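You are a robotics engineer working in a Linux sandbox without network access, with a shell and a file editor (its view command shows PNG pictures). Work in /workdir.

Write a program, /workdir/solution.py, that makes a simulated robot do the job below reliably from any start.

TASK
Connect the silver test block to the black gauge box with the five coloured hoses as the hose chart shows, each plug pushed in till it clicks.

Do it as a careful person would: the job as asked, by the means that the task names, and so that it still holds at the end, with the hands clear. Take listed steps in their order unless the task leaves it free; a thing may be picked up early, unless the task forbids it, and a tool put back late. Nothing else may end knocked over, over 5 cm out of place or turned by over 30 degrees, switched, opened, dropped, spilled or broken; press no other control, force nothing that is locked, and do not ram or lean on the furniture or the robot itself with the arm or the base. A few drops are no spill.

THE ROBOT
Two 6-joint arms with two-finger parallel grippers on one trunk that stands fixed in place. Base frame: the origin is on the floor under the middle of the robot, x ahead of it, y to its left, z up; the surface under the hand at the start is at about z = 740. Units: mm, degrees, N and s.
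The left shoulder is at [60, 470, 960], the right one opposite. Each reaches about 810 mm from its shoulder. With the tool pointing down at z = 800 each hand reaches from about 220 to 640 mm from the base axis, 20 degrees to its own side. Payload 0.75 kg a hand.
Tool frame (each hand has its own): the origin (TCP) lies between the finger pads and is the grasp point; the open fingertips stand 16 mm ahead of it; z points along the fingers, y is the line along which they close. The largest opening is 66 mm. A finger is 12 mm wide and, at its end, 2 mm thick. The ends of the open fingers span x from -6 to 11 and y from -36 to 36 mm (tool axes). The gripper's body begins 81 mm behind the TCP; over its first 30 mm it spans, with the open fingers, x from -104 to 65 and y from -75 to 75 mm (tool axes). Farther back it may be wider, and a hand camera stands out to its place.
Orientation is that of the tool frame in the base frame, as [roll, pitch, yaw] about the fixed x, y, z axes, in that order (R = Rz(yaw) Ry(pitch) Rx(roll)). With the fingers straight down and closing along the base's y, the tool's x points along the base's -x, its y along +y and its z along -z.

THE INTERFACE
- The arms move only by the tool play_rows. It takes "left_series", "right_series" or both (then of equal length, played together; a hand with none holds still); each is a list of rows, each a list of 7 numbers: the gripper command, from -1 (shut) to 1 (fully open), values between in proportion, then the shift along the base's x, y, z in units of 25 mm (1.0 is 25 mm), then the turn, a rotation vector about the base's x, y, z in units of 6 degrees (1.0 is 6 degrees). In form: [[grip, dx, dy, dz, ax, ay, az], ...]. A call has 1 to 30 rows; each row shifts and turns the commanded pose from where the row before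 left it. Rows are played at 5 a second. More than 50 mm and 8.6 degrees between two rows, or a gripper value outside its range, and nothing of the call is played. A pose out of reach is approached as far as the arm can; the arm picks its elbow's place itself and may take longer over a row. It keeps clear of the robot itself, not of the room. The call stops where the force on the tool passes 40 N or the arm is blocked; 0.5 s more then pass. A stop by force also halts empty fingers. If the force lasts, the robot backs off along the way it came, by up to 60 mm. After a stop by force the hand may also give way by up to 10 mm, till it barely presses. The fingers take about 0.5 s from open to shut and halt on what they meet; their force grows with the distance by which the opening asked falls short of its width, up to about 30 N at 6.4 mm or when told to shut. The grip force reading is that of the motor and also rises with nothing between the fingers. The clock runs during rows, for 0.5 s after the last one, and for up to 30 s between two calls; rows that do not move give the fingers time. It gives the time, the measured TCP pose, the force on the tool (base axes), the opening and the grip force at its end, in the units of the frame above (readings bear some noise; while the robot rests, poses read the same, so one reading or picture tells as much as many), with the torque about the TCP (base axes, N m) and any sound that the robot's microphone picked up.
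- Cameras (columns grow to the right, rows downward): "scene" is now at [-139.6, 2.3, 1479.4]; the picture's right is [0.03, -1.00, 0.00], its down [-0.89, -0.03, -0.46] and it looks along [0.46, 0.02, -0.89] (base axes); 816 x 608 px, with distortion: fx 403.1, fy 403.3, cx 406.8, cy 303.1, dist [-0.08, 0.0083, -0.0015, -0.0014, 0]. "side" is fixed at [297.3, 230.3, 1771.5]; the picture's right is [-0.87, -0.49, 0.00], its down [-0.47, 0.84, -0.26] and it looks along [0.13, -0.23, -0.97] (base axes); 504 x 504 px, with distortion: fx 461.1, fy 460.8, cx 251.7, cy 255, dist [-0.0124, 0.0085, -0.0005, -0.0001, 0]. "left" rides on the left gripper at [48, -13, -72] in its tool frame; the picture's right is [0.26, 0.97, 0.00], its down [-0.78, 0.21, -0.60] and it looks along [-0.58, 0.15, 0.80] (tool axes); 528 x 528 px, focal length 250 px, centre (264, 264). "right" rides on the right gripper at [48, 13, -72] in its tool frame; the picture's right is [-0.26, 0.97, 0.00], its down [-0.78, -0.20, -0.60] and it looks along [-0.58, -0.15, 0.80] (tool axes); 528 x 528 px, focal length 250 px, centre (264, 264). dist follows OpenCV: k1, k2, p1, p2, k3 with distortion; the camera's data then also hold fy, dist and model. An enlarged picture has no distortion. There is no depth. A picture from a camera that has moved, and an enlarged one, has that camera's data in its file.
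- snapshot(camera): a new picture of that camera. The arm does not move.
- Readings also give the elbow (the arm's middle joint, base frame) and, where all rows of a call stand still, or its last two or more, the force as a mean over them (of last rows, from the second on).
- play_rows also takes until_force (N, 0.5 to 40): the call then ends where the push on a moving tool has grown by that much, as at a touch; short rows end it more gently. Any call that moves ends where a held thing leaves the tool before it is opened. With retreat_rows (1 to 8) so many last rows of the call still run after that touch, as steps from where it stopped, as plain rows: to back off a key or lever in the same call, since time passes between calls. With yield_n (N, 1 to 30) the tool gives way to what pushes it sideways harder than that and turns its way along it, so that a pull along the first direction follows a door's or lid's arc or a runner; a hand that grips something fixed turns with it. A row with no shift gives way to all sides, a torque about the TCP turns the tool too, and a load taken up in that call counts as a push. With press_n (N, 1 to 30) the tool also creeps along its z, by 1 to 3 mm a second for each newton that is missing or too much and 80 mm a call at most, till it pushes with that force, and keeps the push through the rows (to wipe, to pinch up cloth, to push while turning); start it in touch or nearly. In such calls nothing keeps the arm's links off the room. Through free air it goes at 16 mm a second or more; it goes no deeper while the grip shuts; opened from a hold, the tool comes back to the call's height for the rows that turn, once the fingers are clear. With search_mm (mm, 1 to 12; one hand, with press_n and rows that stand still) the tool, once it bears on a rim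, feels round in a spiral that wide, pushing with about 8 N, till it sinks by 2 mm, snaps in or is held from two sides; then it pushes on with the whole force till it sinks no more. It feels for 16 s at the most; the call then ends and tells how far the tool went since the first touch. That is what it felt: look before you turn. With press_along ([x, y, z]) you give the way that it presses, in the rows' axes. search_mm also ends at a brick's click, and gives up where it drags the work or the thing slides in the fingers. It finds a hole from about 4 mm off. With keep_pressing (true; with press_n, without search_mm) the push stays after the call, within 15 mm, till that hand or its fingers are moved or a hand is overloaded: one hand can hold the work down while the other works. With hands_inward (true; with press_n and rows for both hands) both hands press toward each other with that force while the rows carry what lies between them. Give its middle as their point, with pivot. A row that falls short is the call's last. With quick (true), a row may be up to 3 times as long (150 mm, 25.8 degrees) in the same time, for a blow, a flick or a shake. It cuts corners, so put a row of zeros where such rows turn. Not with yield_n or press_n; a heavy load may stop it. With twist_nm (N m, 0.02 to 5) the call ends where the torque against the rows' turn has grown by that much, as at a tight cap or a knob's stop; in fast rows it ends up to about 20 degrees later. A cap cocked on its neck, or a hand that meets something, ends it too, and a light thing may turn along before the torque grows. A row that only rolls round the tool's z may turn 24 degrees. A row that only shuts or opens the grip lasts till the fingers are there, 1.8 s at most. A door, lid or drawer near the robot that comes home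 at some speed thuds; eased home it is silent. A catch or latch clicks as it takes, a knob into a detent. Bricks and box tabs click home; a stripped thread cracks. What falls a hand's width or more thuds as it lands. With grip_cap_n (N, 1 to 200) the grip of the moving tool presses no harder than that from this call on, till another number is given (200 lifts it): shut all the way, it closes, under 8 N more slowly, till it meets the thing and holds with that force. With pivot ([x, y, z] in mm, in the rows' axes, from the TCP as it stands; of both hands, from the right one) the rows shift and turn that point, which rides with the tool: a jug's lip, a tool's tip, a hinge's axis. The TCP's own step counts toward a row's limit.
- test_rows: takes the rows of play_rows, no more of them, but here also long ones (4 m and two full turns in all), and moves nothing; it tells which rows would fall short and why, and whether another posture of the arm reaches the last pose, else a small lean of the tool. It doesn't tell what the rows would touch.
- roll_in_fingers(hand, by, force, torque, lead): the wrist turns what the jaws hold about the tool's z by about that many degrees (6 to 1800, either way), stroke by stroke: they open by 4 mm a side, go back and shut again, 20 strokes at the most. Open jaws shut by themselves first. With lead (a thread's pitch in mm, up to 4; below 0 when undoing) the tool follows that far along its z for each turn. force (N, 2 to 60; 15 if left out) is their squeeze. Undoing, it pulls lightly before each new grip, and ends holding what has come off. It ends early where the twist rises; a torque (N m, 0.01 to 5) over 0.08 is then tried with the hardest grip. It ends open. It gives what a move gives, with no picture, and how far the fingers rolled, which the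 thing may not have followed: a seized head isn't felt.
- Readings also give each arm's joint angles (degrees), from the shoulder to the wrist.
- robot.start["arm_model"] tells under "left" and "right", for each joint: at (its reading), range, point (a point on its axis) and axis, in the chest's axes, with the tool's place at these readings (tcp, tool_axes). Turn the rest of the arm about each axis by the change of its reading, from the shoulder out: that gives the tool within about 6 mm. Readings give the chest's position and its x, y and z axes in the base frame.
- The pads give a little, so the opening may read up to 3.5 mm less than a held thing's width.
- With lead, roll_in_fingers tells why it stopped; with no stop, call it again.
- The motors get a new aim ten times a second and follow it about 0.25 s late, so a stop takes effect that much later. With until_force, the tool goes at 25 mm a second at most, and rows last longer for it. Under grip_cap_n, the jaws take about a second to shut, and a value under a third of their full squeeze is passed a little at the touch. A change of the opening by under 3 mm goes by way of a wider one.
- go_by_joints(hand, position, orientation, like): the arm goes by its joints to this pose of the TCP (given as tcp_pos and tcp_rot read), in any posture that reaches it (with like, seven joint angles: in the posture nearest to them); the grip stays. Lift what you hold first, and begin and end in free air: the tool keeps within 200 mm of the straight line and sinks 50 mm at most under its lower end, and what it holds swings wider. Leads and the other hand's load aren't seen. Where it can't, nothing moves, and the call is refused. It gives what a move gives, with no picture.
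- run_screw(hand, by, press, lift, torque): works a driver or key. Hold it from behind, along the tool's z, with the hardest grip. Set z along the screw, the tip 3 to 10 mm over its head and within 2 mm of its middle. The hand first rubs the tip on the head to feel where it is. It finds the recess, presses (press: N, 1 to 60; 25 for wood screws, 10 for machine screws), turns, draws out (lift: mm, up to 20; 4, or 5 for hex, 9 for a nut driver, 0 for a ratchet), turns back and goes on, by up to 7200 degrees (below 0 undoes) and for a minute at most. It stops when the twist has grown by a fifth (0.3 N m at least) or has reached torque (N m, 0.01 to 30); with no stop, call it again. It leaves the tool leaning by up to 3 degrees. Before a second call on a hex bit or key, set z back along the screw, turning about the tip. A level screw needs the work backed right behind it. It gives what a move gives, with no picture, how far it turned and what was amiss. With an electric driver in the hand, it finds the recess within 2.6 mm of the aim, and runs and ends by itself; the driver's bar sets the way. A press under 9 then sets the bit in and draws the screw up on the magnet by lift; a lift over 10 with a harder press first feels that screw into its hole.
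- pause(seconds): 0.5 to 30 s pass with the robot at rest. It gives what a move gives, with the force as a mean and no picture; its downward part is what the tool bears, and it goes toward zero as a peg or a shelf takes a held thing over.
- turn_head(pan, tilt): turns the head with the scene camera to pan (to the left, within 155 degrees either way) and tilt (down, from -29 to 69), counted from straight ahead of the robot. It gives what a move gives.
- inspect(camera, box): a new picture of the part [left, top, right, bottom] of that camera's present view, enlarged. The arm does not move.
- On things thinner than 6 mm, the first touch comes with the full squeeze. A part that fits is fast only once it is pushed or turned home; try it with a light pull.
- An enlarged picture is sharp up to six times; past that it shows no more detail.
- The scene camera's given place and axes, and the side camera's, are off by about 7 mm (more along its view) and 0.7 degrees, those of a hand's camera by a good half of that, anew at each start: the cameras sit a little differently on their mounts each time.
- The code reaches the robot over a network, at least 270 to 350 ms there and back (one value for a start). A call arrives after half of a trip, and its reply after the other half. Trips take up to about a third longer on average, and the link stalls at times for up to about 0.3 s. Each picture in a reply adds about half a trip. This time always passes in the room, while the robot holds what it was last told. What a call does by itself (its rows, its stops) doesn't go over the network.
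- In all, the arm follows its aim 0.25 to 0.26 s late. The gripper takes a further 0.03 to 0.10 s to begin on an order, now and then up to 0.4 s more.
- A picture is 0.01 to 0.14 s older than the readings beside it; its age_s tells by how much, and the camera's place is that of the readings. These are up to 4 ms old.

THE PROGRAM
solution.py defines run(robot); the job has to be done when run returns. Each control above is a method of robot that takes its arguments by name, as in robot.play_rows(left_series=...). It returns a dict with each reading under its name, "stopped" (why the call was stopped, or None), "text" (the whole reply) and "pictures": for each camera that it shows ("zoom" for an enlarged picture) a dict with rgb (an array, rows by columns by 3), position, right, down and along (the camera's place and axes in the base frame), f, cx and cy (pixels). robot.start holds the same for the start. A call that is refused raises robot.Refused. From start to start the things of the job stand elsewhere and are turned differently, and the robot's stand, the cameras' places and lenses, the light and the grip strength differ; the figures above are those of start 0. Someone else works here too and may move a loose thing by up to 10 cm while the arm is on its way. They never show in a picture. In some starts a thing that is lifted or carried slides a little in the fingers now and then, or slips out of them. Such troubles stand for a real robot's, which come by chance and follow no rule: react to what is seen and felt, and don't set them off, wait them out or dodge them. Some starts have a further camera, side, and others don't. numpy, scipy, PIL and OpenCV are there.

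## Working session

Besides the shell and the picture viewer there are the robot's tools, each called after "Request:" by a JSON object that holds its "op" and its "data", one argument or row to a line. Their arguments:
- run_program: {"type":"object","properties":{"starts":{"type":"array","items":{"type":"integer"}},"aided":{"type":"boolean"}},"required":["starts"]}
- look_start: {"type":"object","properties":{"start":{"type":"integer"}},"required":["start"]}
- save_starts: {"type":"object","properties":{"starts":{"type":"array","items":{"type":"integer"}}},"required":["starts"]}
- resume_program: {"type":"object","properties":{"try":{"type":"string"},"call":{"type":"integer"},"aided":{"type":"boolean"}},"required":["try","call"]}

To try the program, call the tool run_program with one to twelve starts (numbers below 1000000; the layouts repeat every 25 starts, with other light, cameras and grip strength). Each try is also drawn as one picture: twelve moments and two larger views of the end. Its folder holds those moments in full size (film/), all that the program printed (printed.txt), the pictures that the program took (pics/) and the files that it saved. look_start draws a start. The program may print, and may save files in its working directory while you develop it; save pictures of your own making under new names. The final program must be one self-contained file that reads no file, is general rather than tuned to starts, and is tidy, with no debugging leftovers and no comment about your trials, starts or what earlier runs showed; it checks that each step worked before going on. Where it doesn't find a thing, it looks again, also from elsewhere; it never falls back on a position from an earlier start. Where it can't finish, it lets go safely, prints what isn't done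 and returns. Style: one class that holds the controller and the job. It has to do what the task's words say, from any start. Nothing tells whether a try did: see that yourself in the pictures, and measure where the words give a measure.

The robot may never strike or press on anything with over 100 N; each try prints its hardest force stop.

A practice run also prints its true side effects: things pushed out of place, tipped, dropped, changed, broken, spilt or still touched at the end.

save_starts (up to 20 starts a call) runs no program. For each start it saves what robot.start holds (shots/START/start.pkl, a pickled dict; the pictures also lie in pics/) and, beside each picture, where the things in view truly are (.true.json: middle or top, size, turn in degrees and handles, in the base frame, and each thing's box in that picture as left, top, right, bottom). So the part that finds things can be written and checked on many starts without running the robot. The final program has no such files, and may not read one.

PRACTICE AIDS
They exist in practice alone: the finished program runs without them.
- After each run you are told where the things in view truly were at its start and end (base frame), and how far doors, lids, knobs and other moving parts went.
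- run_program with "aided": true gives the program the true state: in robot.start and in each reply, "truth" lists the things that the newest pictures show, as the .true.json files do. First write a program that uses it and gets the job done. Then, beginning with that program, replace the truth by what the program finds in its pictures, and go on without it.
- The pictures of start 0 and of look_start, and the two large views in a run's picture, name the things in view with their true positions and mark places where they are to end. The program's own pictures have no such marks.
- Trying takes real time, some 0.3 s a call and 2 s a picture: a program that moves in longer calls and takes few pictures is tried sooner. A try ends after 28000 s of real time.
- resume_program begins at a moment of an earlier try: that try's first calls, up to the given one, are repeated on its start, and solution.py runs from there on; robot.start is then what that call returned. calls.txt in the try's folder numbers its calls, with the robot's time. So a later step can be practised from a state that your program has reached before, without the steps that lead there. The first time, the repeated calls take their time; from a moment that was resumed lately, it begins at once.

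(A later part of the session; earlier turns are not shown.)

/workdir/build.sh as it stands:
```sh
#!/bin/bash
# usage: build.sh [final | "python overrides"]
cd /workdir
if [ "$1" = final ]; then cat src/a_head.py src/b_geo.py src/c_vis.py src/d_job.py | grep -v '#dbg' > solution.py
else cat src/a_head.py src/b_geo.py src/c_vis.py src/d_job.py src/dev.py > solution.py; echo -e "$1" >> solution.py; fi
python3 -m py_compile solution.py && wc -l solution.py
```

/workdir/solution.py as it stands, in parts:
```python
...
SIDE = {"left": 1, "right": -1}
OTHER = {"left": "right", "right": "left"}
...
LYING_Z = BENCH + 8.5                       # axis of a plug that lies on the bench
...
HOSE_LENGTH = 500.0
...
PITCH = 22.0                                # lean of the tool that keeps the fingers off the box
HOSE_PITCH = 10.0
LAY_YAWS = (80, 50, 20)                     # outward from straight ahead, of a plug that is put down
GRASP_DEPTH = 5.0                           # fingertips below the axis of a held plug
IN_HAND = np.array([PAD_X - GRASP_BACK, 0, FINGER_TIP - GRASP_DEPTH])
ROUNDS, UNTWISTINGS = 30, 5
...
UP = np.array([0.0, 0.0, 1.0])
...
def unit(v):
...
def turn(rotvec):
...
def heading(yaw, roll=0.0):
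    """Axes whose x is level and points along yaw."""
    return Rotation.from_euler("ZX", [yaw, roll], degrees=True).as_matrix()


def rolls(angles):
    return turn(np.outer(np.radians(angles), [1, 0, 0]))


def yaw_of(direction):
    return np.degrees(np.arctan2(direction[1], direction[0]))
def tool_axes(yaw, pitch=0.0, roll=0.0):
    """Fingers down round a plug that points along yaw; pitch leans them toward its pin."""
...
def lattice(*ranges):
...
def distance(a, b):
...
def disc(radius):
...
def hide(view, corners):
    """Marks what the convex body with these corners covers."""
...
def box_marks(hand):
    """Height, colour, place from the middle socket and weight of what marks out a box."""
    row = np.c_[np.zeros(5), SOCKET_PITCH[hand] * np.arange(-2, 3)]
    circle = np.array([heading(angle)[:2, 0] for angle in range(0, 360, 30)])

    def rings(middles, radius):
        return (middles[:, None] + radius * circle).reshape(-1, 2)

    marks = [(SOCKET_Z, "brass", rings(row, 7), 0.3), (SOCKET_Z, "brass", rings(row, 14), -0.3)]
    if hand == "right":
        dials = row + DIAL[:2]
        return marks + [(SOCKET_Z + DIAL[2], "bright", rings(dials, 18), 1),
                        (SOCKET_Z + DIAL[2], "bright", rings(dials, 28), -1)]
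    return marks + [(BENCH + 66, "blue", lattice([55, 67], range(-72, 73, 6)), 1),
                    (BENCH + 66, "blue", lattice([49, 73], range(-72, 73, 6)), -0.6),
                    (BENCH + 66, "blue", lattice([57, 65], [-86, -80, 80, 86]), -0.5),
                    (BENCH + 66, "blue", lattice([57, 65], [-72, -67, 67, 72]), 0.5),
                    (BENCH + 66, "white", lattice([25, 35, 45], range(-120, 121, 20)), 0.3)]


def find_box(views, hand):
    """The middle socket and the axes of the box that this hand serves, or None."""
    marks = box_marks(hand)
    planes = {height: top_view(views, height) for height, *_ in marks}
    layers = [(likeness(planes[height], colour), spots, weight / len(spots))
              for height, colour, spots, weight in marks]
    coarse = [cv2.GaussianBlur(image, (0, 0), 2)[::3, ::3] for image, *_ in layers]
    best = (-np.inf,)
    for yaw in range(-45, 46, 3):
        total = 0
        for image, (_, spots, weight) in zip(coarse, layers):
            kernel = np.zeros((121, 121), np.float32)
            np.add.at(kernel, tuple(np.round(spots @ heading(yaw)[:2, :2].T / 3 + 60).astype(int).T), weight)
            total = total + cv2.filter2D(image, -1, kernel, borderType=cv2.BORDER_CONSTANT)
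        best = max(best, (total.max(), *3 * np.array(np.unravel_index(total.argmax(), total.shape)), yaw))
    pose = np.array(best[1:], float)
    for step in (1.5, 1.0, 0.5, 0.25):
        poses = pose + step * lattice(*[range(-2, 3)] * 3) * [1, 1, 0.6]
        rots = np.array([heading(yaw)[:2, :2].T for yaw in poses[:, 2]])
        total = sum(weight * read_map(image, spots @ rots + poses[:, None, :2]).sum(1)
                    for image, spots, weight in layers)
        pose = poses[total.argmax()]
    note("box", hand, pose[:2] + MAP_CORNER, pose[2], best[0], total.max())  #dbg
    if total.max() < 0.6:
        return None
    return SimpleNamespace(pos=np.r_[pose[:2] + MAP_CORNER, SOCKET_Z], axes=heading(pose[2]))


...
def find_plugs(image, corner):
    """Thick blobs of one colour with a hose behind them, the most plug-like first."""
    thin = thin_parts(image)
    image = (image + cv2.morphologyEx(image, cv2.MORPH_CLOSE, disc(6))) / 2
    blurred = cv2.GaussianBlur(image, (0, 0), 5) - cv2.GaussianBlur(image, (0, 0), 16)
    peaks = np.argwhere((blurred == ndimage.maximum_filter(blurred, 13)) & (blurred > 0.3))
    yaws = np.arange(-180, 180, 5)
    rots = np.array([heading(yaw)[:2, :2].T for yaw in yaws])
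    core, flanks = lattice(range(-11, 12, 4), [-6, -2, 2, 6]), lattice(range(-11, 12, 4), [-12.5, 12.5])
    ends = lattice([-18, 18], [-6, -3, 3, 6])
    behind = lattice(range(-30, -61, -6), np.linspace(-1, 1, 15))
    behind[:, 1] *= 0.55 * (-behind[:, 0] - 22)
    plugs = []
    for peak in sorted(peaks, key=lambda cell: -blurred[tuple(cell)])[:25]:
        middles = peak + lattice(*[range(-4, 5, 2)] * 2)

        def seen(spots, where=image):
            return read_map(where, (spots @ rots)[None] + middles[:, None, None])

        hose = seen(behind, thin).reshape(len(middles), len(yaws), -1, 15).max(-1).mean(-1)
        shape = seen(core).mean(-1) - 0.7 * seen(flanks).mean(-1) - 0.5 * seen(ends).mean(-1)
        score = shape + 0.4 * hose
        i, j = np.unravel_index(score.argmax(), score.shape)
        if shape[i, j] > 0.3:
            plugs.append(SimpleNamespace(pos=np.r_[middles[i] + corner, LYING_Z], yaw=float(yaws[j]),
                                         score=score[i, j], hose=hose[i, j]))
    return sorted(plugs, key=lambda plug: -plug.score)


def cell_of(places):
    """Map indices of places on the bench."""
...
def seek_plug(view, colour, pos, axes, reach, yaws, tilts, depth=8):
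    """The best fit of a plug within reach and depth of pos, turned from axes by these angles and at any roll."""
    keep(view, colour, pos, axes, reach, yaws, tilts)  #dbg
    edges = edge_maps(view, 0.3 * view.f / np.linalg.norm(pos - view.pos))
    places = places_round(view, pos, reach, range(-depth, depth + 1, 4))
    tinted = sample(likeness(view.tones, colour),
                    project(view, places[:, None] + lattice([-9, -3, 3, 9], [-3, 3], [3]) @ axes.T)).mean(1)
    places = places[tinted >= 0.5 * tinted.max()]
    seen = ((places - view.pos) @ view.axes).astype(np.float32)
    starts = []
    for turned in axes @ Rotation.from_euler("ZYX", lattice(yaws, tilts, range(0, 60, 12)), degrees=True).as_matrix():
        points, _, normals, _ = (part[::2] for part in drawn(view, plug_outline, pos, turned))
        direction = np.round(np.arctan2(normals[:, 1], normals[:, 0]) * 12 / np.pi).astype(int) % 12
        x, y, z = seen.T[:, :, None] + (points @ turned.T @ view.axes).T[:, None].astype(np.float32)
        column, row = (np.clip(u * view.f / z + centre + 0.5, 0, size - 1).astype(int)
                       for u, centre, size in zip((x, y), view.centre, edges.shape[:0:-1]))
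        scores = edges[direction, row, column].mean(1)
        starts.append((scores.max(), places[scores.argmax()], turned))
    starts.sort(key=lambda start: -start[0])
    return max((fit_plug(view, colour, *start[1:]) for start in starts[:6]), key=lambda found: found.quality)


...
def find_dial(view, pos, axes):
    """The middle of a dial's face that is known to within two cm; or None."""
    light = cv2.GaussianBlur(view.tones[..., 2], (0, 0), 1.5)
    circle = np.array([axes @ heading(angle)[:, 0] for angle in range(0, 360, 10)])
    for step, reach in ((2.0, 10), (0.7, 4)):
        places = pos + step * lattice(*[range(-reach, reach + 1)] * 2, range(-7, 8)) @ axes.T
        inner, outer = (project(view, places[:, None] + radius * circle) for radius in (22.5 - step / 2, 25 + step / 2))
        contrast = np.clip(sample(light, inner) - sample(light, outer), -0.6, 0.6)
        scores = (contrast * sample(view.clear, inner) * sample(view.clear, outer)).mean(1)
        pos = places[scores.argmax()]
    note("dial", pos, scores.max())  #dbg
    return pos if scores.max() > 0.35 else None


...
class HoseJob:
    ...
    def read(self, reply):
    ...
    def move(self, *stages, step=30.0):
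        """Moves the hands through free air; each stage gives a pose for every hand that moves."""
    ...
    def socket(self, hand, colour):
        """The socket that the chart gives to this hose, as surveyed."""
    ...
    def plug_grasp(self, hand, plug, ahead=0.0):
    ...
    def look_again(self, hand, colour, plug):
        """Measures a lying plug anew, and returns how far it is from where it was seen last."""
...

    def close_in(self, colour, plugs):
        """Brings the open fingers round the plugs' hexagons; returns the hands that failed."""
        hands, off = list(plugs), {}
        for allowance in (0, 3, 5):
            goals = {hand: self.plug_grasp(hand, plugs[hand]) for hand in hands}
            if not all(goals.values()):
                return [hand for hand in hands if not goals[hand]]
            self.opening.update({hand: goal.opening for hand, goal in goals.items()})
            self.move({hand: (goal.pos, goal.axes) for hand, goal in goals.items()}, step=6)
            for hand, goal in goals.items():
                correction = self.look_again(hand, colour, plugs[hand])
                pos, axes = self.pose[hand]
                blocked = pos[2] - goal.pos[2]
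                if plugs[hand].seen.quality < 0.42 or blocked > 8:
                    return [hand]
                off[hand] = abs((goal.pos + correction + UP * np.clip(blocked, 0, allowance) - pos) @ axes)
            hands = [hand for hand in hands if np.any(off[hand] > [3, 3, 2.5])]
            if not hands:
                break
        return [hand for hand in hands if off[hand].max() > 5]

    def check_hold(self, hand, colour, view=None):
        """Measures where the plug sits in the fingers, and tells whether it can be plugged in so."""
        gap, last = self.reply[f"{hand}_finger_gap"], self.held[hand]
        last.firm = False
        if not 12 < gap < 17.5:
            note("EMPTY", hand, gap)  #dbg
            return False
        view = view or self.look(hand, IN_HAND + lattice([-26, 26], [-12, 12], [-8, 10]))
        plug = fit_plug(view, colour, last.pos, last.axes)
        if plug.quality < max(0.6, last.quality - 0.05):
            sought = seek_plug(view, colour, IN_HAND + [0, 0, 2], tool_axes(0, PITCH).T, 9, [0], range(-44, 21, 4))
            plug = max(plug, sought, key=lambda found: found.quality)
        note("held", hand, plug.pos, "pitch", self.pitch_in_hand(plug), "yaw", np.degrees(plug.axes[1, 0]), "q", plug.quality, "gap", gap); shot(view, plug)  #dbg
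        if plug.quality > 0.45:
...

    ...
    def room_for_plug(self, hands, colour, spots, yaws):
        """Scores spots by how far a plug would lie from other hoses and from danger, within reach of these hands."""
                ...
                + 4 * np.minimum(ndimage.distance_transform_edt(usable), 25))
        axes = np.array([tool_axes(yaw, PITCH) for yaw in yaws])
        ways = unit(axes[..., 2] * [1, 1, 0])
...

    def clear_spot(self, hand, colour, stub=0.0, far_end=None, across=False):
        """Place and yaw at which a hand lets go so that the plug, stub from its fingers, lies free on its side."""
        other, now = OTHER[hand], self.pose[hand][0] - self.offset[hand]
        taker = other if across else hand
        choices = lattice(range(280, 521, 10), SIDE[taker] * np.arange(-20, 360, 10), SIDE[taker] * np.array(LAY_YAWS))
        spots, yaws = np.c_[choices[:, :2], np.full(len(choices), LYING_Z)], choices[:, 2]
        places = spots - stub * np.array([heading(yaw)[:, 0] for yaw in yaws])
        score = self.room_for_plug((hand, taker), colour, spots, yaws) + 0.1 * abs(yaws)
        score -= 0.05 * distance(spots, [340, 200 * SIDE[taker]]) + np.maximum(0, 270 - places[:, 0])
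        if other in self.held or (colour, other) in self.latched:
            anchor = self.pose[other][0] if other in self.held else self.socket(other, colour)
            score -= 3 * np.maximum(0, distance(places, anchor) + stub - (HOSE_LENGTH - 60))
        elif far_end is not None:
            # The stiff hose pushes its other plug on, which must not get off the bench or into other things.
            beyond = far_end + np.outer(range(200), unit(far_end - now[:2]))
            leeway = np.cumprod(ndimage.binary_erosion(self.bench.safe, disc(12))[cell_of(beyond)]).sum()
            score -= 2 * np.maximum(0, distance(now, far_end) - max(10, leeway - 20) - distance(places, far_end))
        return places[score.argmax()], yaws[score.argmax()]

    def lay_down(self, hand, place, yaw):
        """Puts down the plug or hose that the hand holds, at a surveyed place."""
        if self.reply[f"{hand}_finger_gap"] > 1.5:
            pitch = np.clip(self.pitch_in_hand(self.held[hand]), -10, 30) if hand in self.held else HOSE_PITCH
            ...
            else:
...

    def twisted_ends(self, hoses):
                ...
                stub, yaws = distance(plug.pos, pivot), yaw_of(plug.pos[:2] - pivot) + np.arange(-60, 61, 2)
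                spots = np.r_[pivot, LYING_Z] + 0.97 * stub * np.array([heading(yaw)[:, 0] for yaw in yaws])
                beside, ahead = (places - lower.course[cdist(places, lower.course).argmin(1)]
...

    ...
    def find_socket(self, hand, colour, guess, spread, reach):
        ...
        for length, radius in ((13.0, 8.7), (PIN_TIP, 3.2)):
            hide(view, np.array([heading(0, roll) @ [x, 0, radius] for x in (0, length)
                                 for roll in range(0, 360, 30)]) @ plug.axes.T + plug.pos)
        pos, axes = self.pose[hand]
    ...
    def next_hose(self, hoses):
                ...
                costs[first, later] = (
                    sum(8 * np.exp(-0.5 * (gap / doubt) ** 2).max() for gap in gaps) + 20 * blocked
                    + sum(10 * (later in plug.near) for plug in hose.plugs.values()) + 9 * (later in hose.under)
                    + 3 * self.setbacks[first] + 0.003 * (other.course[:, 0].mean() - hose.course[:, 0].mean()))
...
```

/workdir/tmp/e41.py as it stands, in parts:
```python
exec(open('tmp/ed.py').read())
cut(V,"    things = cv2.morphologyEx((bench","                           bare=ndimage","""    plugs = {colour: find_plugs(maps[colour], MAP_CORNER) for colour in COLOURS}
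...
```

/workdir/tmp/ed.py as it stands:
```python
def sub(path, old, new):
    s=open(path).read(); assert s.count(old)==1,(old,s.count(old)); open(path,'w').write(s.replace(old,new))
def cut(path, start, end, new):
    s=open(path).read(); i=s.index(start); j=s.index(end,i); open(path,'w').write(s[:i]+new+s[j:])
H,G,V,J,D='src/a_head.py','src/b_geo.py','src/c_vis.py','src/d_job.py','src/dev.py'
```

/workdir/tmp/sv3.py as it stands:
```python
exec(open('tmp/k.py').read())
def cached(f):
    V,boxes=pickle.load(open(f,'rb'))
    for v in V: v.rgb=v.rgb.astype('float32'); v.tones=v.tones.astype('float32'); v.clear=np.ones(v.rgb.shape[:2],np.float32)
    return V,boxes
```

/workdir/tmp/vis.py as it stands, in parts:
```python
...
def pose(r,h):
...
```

View /workdir/tmp/a.png

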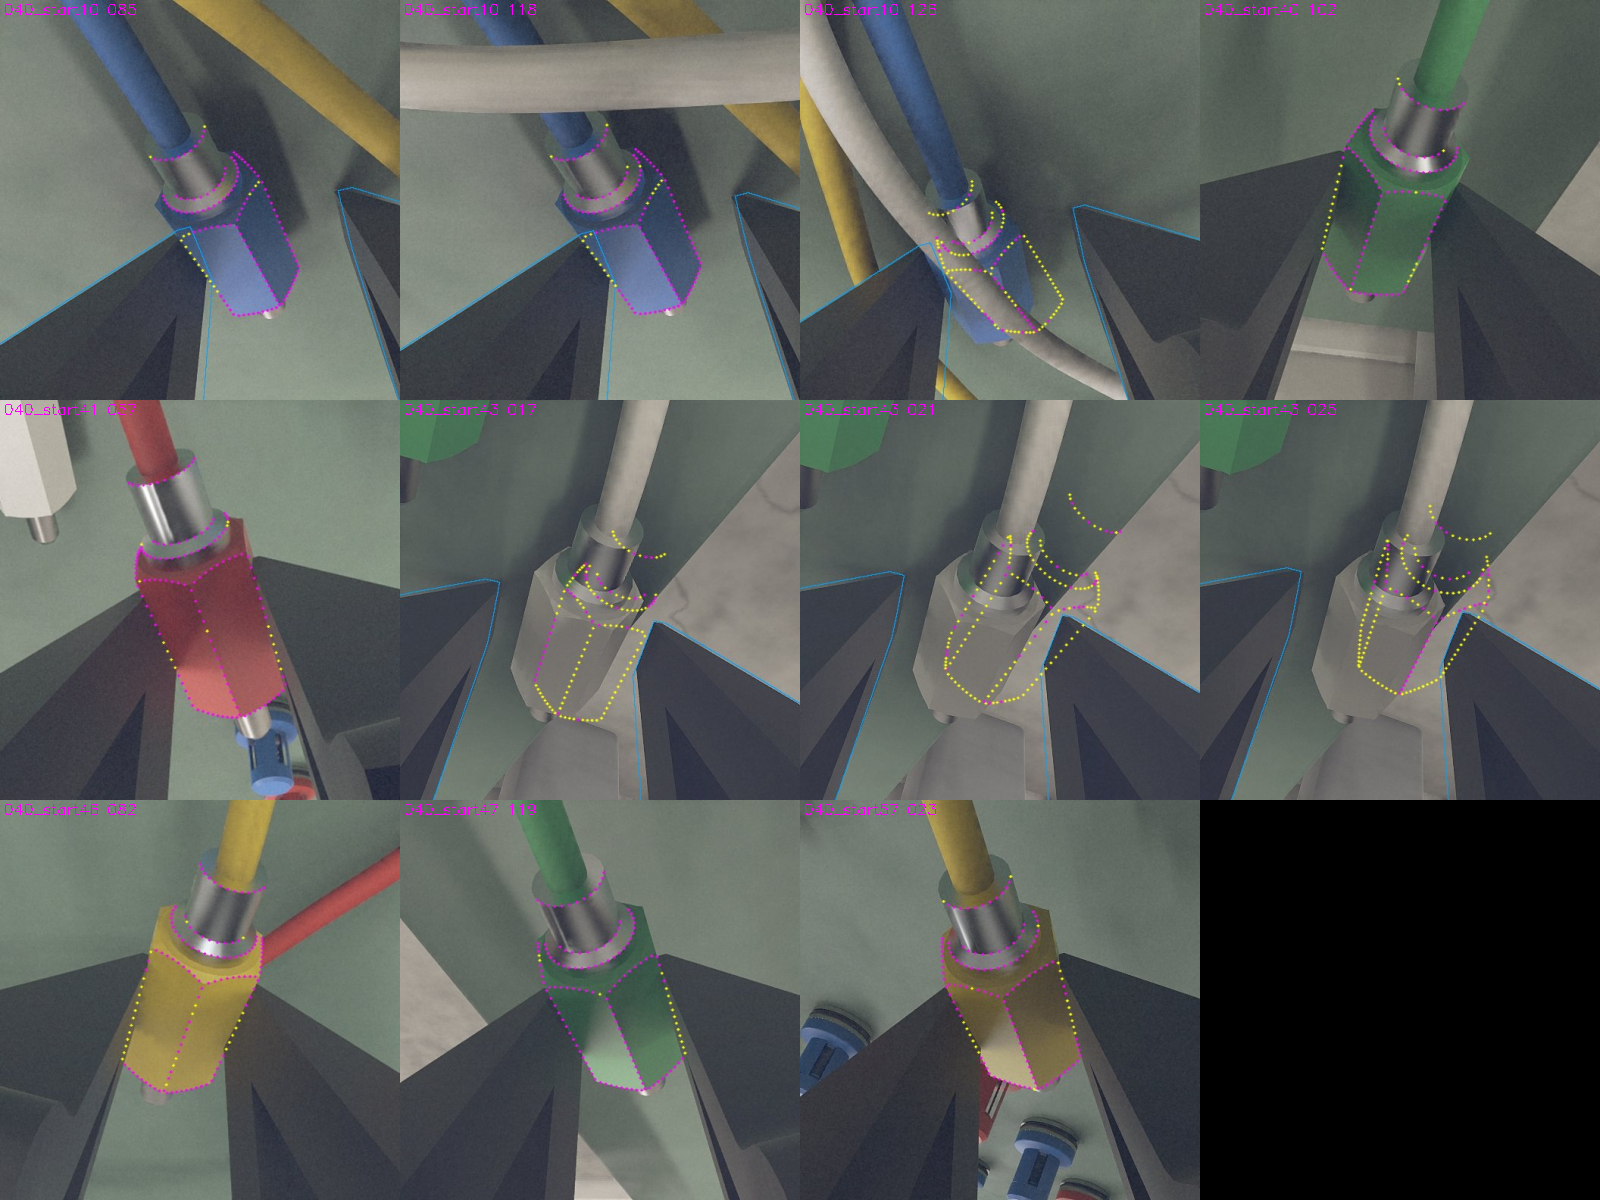

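```bash
cd /workdir && cat > tmp/e1.py <<'E'
exec(open('tmp/ed.py').read())
sub(V,'''    places = places[tinted >= 0.5 * tinted.max()]''','''    places = places[(tinted >= 0.5 * tinted.max()) | (np.linalg.norm(places - pos, axis=1) < 5)]''')
sub(G,'''    return Rotation.from_euler("ZX", [yaw, roll], degrees=True).as_matrix()''',
      '''    return Rotation.from_euler("ZX", np.stack(np.broadcast_arrays(yaw, roll), -1), degrees=True).as_matrix()''')
sub(G,'''def rolls(angles):
    return turn(np.outer(np.radians(angles), [1, 0, 0]))


''','')
import re
s=open(V).read(); s=s.replace('rolls(','heading(0, ')
s=s.replace('rots = np.array([heading(yaw)[:2, :2].T for yaw in yaws])','rots = heading(-yaws)[:, :2, :2]')
s=s.replace('rots = np.array([heading(yaw)[:2, :2].T for yaw in poses[:, 2]])','rots = heading(-poses[:, 2])[:, :2, :2]')
s=s.replace('circle = np.array([heading(angle)[:2, 0] for angle in range(0, 360, 30)])','circle = heading(range(0, 360, 30))[:, :2, 0]')
s=s.replace('circle = np.array([axes @ heading(angle)[:, 0] for angle in range(0, 360, 10)])','circle = heading(range(0, 360, 10))[..., 0] @ axes.T')
open(V,'w').write(s)
sub(J,'axes = np.array([tool_axes(yaw, PITCH) for yaw in yaws])','axes = tool_axes(yaws, PITCH)')
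sub(J,'0.97 * stub * np.array([heading(yaw)[:, 0] for yaw in yaws])','0.97 * stub * heading(yaws)[..., 0]')
sub(J,'''            hide(view, np.array([heading(0, roll) @ [x, 0, radius] for x in (0, length)
                                 for roll in range(0, 360, 30)]) @ plug.axes.T + plug.pos)''',
'''            rims = [heading(0, range(0, 360, 30)) @ [x, 0, radius] for x in (0, length)]
            hide(view, np.vstack(rims) @ plug.axes.T + plug.pos)''')
cut(J,'    def close_in(self, colour, plugs):','    def check_hold(','''    def close_in(self, colour, plugs):
        """Brings the open fingers round the plugs' hexagons; returns the hands that failed."""
        hands, off = list(plugs), {}
        lead = {hand: np.zeros(3) for hand in hands}        # against another hose that holds a finger back
        for allowance in (0, 3, 5):
            goals = {hand: self.plug_grasp(hand, plugs[hand]) for hand in hands}
            if not all(goals.values()):
                return [hand for hand in hands if not goals[hand]]
            for hand, goal in goals.items():
                goal.pos += CROWDED_RISE * plugs[hand].crowded * UP
                self.opening[hand] = goal.opening
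            self.move({hand: (goal.pos + lead[hand], goal.axes) for hand, goal in goals.items()}, step=6)
            for hand, goal in goals.items():
                correction = self.look_again(hand, colour, plugs[hand])
                pos, axes = self.pose[hand]
                blocked = pos[2] - goal.pos[2]
                if plugs[hand].seen.quality < 0.42 or blocked > 8:
                    return [hand]
                lead[hand] += plugs[hand].crowded * np.clip(goal.pos - pos, -8, 8) * [1, 1, 0]
                off[hand] = abs((goal.pos + correction + UP * np.clip(blocked, 0, allowance) - pos) @ axes)
            hands = [hand for hand in hands if np.any(off[hand] > [3, 3, 2.5])]
            if not hands:
                break
        return [hand for hand in hands if np.any(off[hand] > [8, 6, 5])]

''')
sub(H,'IN_HAND = ','CROWDED_RISE = 2.0                          # less depth beside another hose, so as not to lift that too\nIN_HAND = ')
sub(H,'LAY_YAWS = (80, 50, 20)                     # outward from straight ahead, of a plug that is put down\n','')
cut(J,'    def clear_spot(','    def lay_down(','''    def clear_spot(self, hand, colour, stub=0.0, far_end=None, across=False):
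        """Place and yaw at which a hand lets go so that the plug, stub from its fingers, lies free on its side."""
        other, now = OTHER[hand], self.pose[hand][0] - self.offset[hand]
        taker = other if across else hand
        x, y, outward = lattice(range(280, 521, 10), range(-20, 360, 10), range(80, -101, -30)).T
        spots, yaws = np.c_[x, SIDE[taker] * y, np.full(len(x), LYING_Z)], SIDE[taker] * outward
        places = spots - stub * heading(yaws)[..., 0]
        score = self.room_for_plug((hand, taker), colour, spots, yaws) + np.minimum(0.1 * outward, 0.4 * outward)
        score -= 0.05 * distance(spots, [340, 200 * SIDE[taker]]) + np.maximum(0, 270 - places[:, 0])
        if other in self.held or (colour, other) in self.latched:
            anchor = self.pose[other][0] if other in self.held else self.socket(other, colour)
            score -= 3 * np.maximum(0, distance(places, anchor) + stub - (HOSE_LENGTH - 60))
        elif far_end is not None:
            # The stiff hose sweeps the bench as it turns, and pushes its other plug on, which must stay on the bench.
            beyond = far_end + np.outer(range(200), unit(far_end - now[:2]))
            leeway = np.cumprod(ndimage.binary_erosion(self.bench.safe, disc(12))[cell_of(beyond)]).sum()
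            score -= 2 * np.maximum(0, distance(now, far_end) - max(10, leeway - 20) - distance(places, far_end))
            turns = (yaws - yaw_of(-self.pose[hand][1][:, 0]) + 180) % 360 - 180
            score -= 0.6 * np.maximum(0, abs(turns) - 30) + 0.1 * abs(distance(places, now) - 70)
        return places[score.argmax()], yaws[score.argmax()]

''')
sub(J,'sum(8 * np.exp(-0.5 * (gap / doubt) ** 2).max() for gap in gaps)','sum(10 * np.exp(-0.5 * (gap / doubt) ** 2).max() for gap in gaps)')
sub(J,'sum(10 * (later in plug.near) for plug','sum(5 * (later in plug.near) for plug')
E
python3 tmp/e1.py && grep -n "heading(0, \|rolls" src/*.py | cut -c1-170; ./build.sh "ROUNDS=16"; python3 -m pyflakes solution.py 2>/dev/null | head; python3 tmp/sv6.py '0[234]*_001?.pkl' 0 1 | cut -c1-200
```

```text
src/c_vis.py:251:    faces = heading(0, range(0, 360, 60))
src/c_vis.py:266:        for face in heading(0, np.degrees(np.arctan2(eye[2], eye[1])) + np.linspace(-arc, arc, count)):
src/c_vis.py:273:    faces = heading(0, range(0, 360, 60))
src/d_job.py:855:            rims = [heading(0, range(0, 360, 30)) @ [x, 0, radius] for x in (0, length)]
1709 solution.py
start0_0011 | b568 | g588 | r580 | y544 | w600  =>  rbywg 4.8
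start10_0010 | b572 R<r | g578 | r568 | y565 | w364<g L?  =>  ygrbw 11.4
start11_0010 | b569<r<w L<r | g607<w | r591<b<w | y567 | w591 R<b  =>  ywrbg 25.0
start1_0013 | b586 | g566 | r570 L<w | y574<b | w596  =>  wrbyg 7.9
start2_0011 | b567 | g563 | r586 | y563 | w597<r  =>  yrwbg -1.5
start3_0011 | b551 | g591 | r553 | y573 | w549  =>  yrwgb 10.8
start4_0010 | b582 | g593 | r553<b | y218 L<r R? | w570  =>  rbywg 8.7
start5_0010 | b608 | g573 | r589 | y557 | w603  =>  ybrwg 4.3
start6_0011 | b580 | g567<w | r583 | y588 | w600  =>  yrbwg -3.2
start7_0011 | b601<y | g581<w | r568 | y596<b | w616  =>  rbywg 16.2
start8_0010 | b587<w | g594 | r533 | y164 R? | w590  =>  wbyrg 3.7
start9_0011 | b534<w | g578 | r581<y L<w | y589<b | w582<y  =>  wbyrg 18.3
start12_0011 | b589 | g621 R<r | r601 | y568 | w603  =>  ywrbg -1.3
start13_0011 | b542 | g569 | r570 | y565 | w605 R<r  =>  rwybg 9.5
start14_0010 | b581<w | g602<r | r532 L? | y576 | w601  =>  wbyrg -1.8
start15_0010 | b549 | g592 | r542 | y572 | w607  =>  rwbyg 9.4
start16_0011 | b556 | g579 | r577<w | y559 | w592<g  =>  ygwrb 2.4
start17_0011 | b580<r R<r | g553 | r560 | y541 | w591  =>  yrbwg 0.6
start18_0011 | b564 | g575<w | r582 | y542 | w598<g R<g  =>  yrgwb 9.4
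start20_0010 | b526 | g568<w | r565 | y550 | w607<g R<g  =>  yrbgw 8.6
start21_0011 | b605 R<y | g598 | r571 | y597<b | w601 R<r  =>  rbywg 8.2
start22_0011 | b567<y | g567 | r576<b | y565<b | w588  =>  brywg 17.3
start23_0011 | b592 | g569 | r571 | y550 | w590  =>  rygbw 4.9
start24_0011 | b563<y | g563 | r578 | y593 | w588  =>  yrbwg -0.9
start19_0011 | b560 | g62 L? R? | r557 | y203 | w560  =>  wbyrg 6.4
start4_0010 | b597<w | g593 | r580<b | y216 L<r R? | w571  =>  rwbyg 10.4
start8_0010 | b586 | g591 | r552 | y165 R? | w581  =>  byrwg -0.0
start10_0010 | b572 R<r | g547 | r550 | y569 | w594<g  =>  ygrbw 11.3
start13_0011 | b548 | g595 | r570 | y565 | w592 R<r  =>  rwybg 9.5
start14_0011 | b558<w | g612<r | r508 L? | y589 | w609  =>  wbyrg -1.8
start18_0011 | b563 | g575<w | r577 | y544 | w600<g R<g  =>  yrgwb 9.5
start19_0011 | b560 | g62 L? R? | r557 | y203 | w560  =>  wbyrg 6.4
start1_0013 | b584 | g587 | r561 | y574<b | w596  =>  rbywg 6.6
start23_0011 | b565 | g569 | r589 | y547 | w589  =>  rygbw 4.8
start24_0010 | b560<y | g563 | r584 | y593 | w594  =>  yrbwg -0.9
start2_0011 | b587 | g583 | r587 | y565 | w596<r  =>  yrwbg -1.3
start3_0011 | b551 | g591 | r553 | y573 | w549  =>  yrwgb 10.8
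start4_0011 | b583 | g583 | r553<b | y216 L<r R? | w571  =>  rbywg 8.7
start6_0011 | b580 | g582 | r579 | y546 | w570  =>  yrbwg -3.2
start41_0010 | b573 | g587 | r561<w | y571 | w587<g  =>  ygwrb 3.0
start46_0011 | b601 R<y | g565 | r568 | y581<b | w646 R<r  =>  rbywg 9.0
start59_0011 | b590<w | g572 | r588<y L<w | y591<b | w596<y  =>  wbyrg 18.3
```

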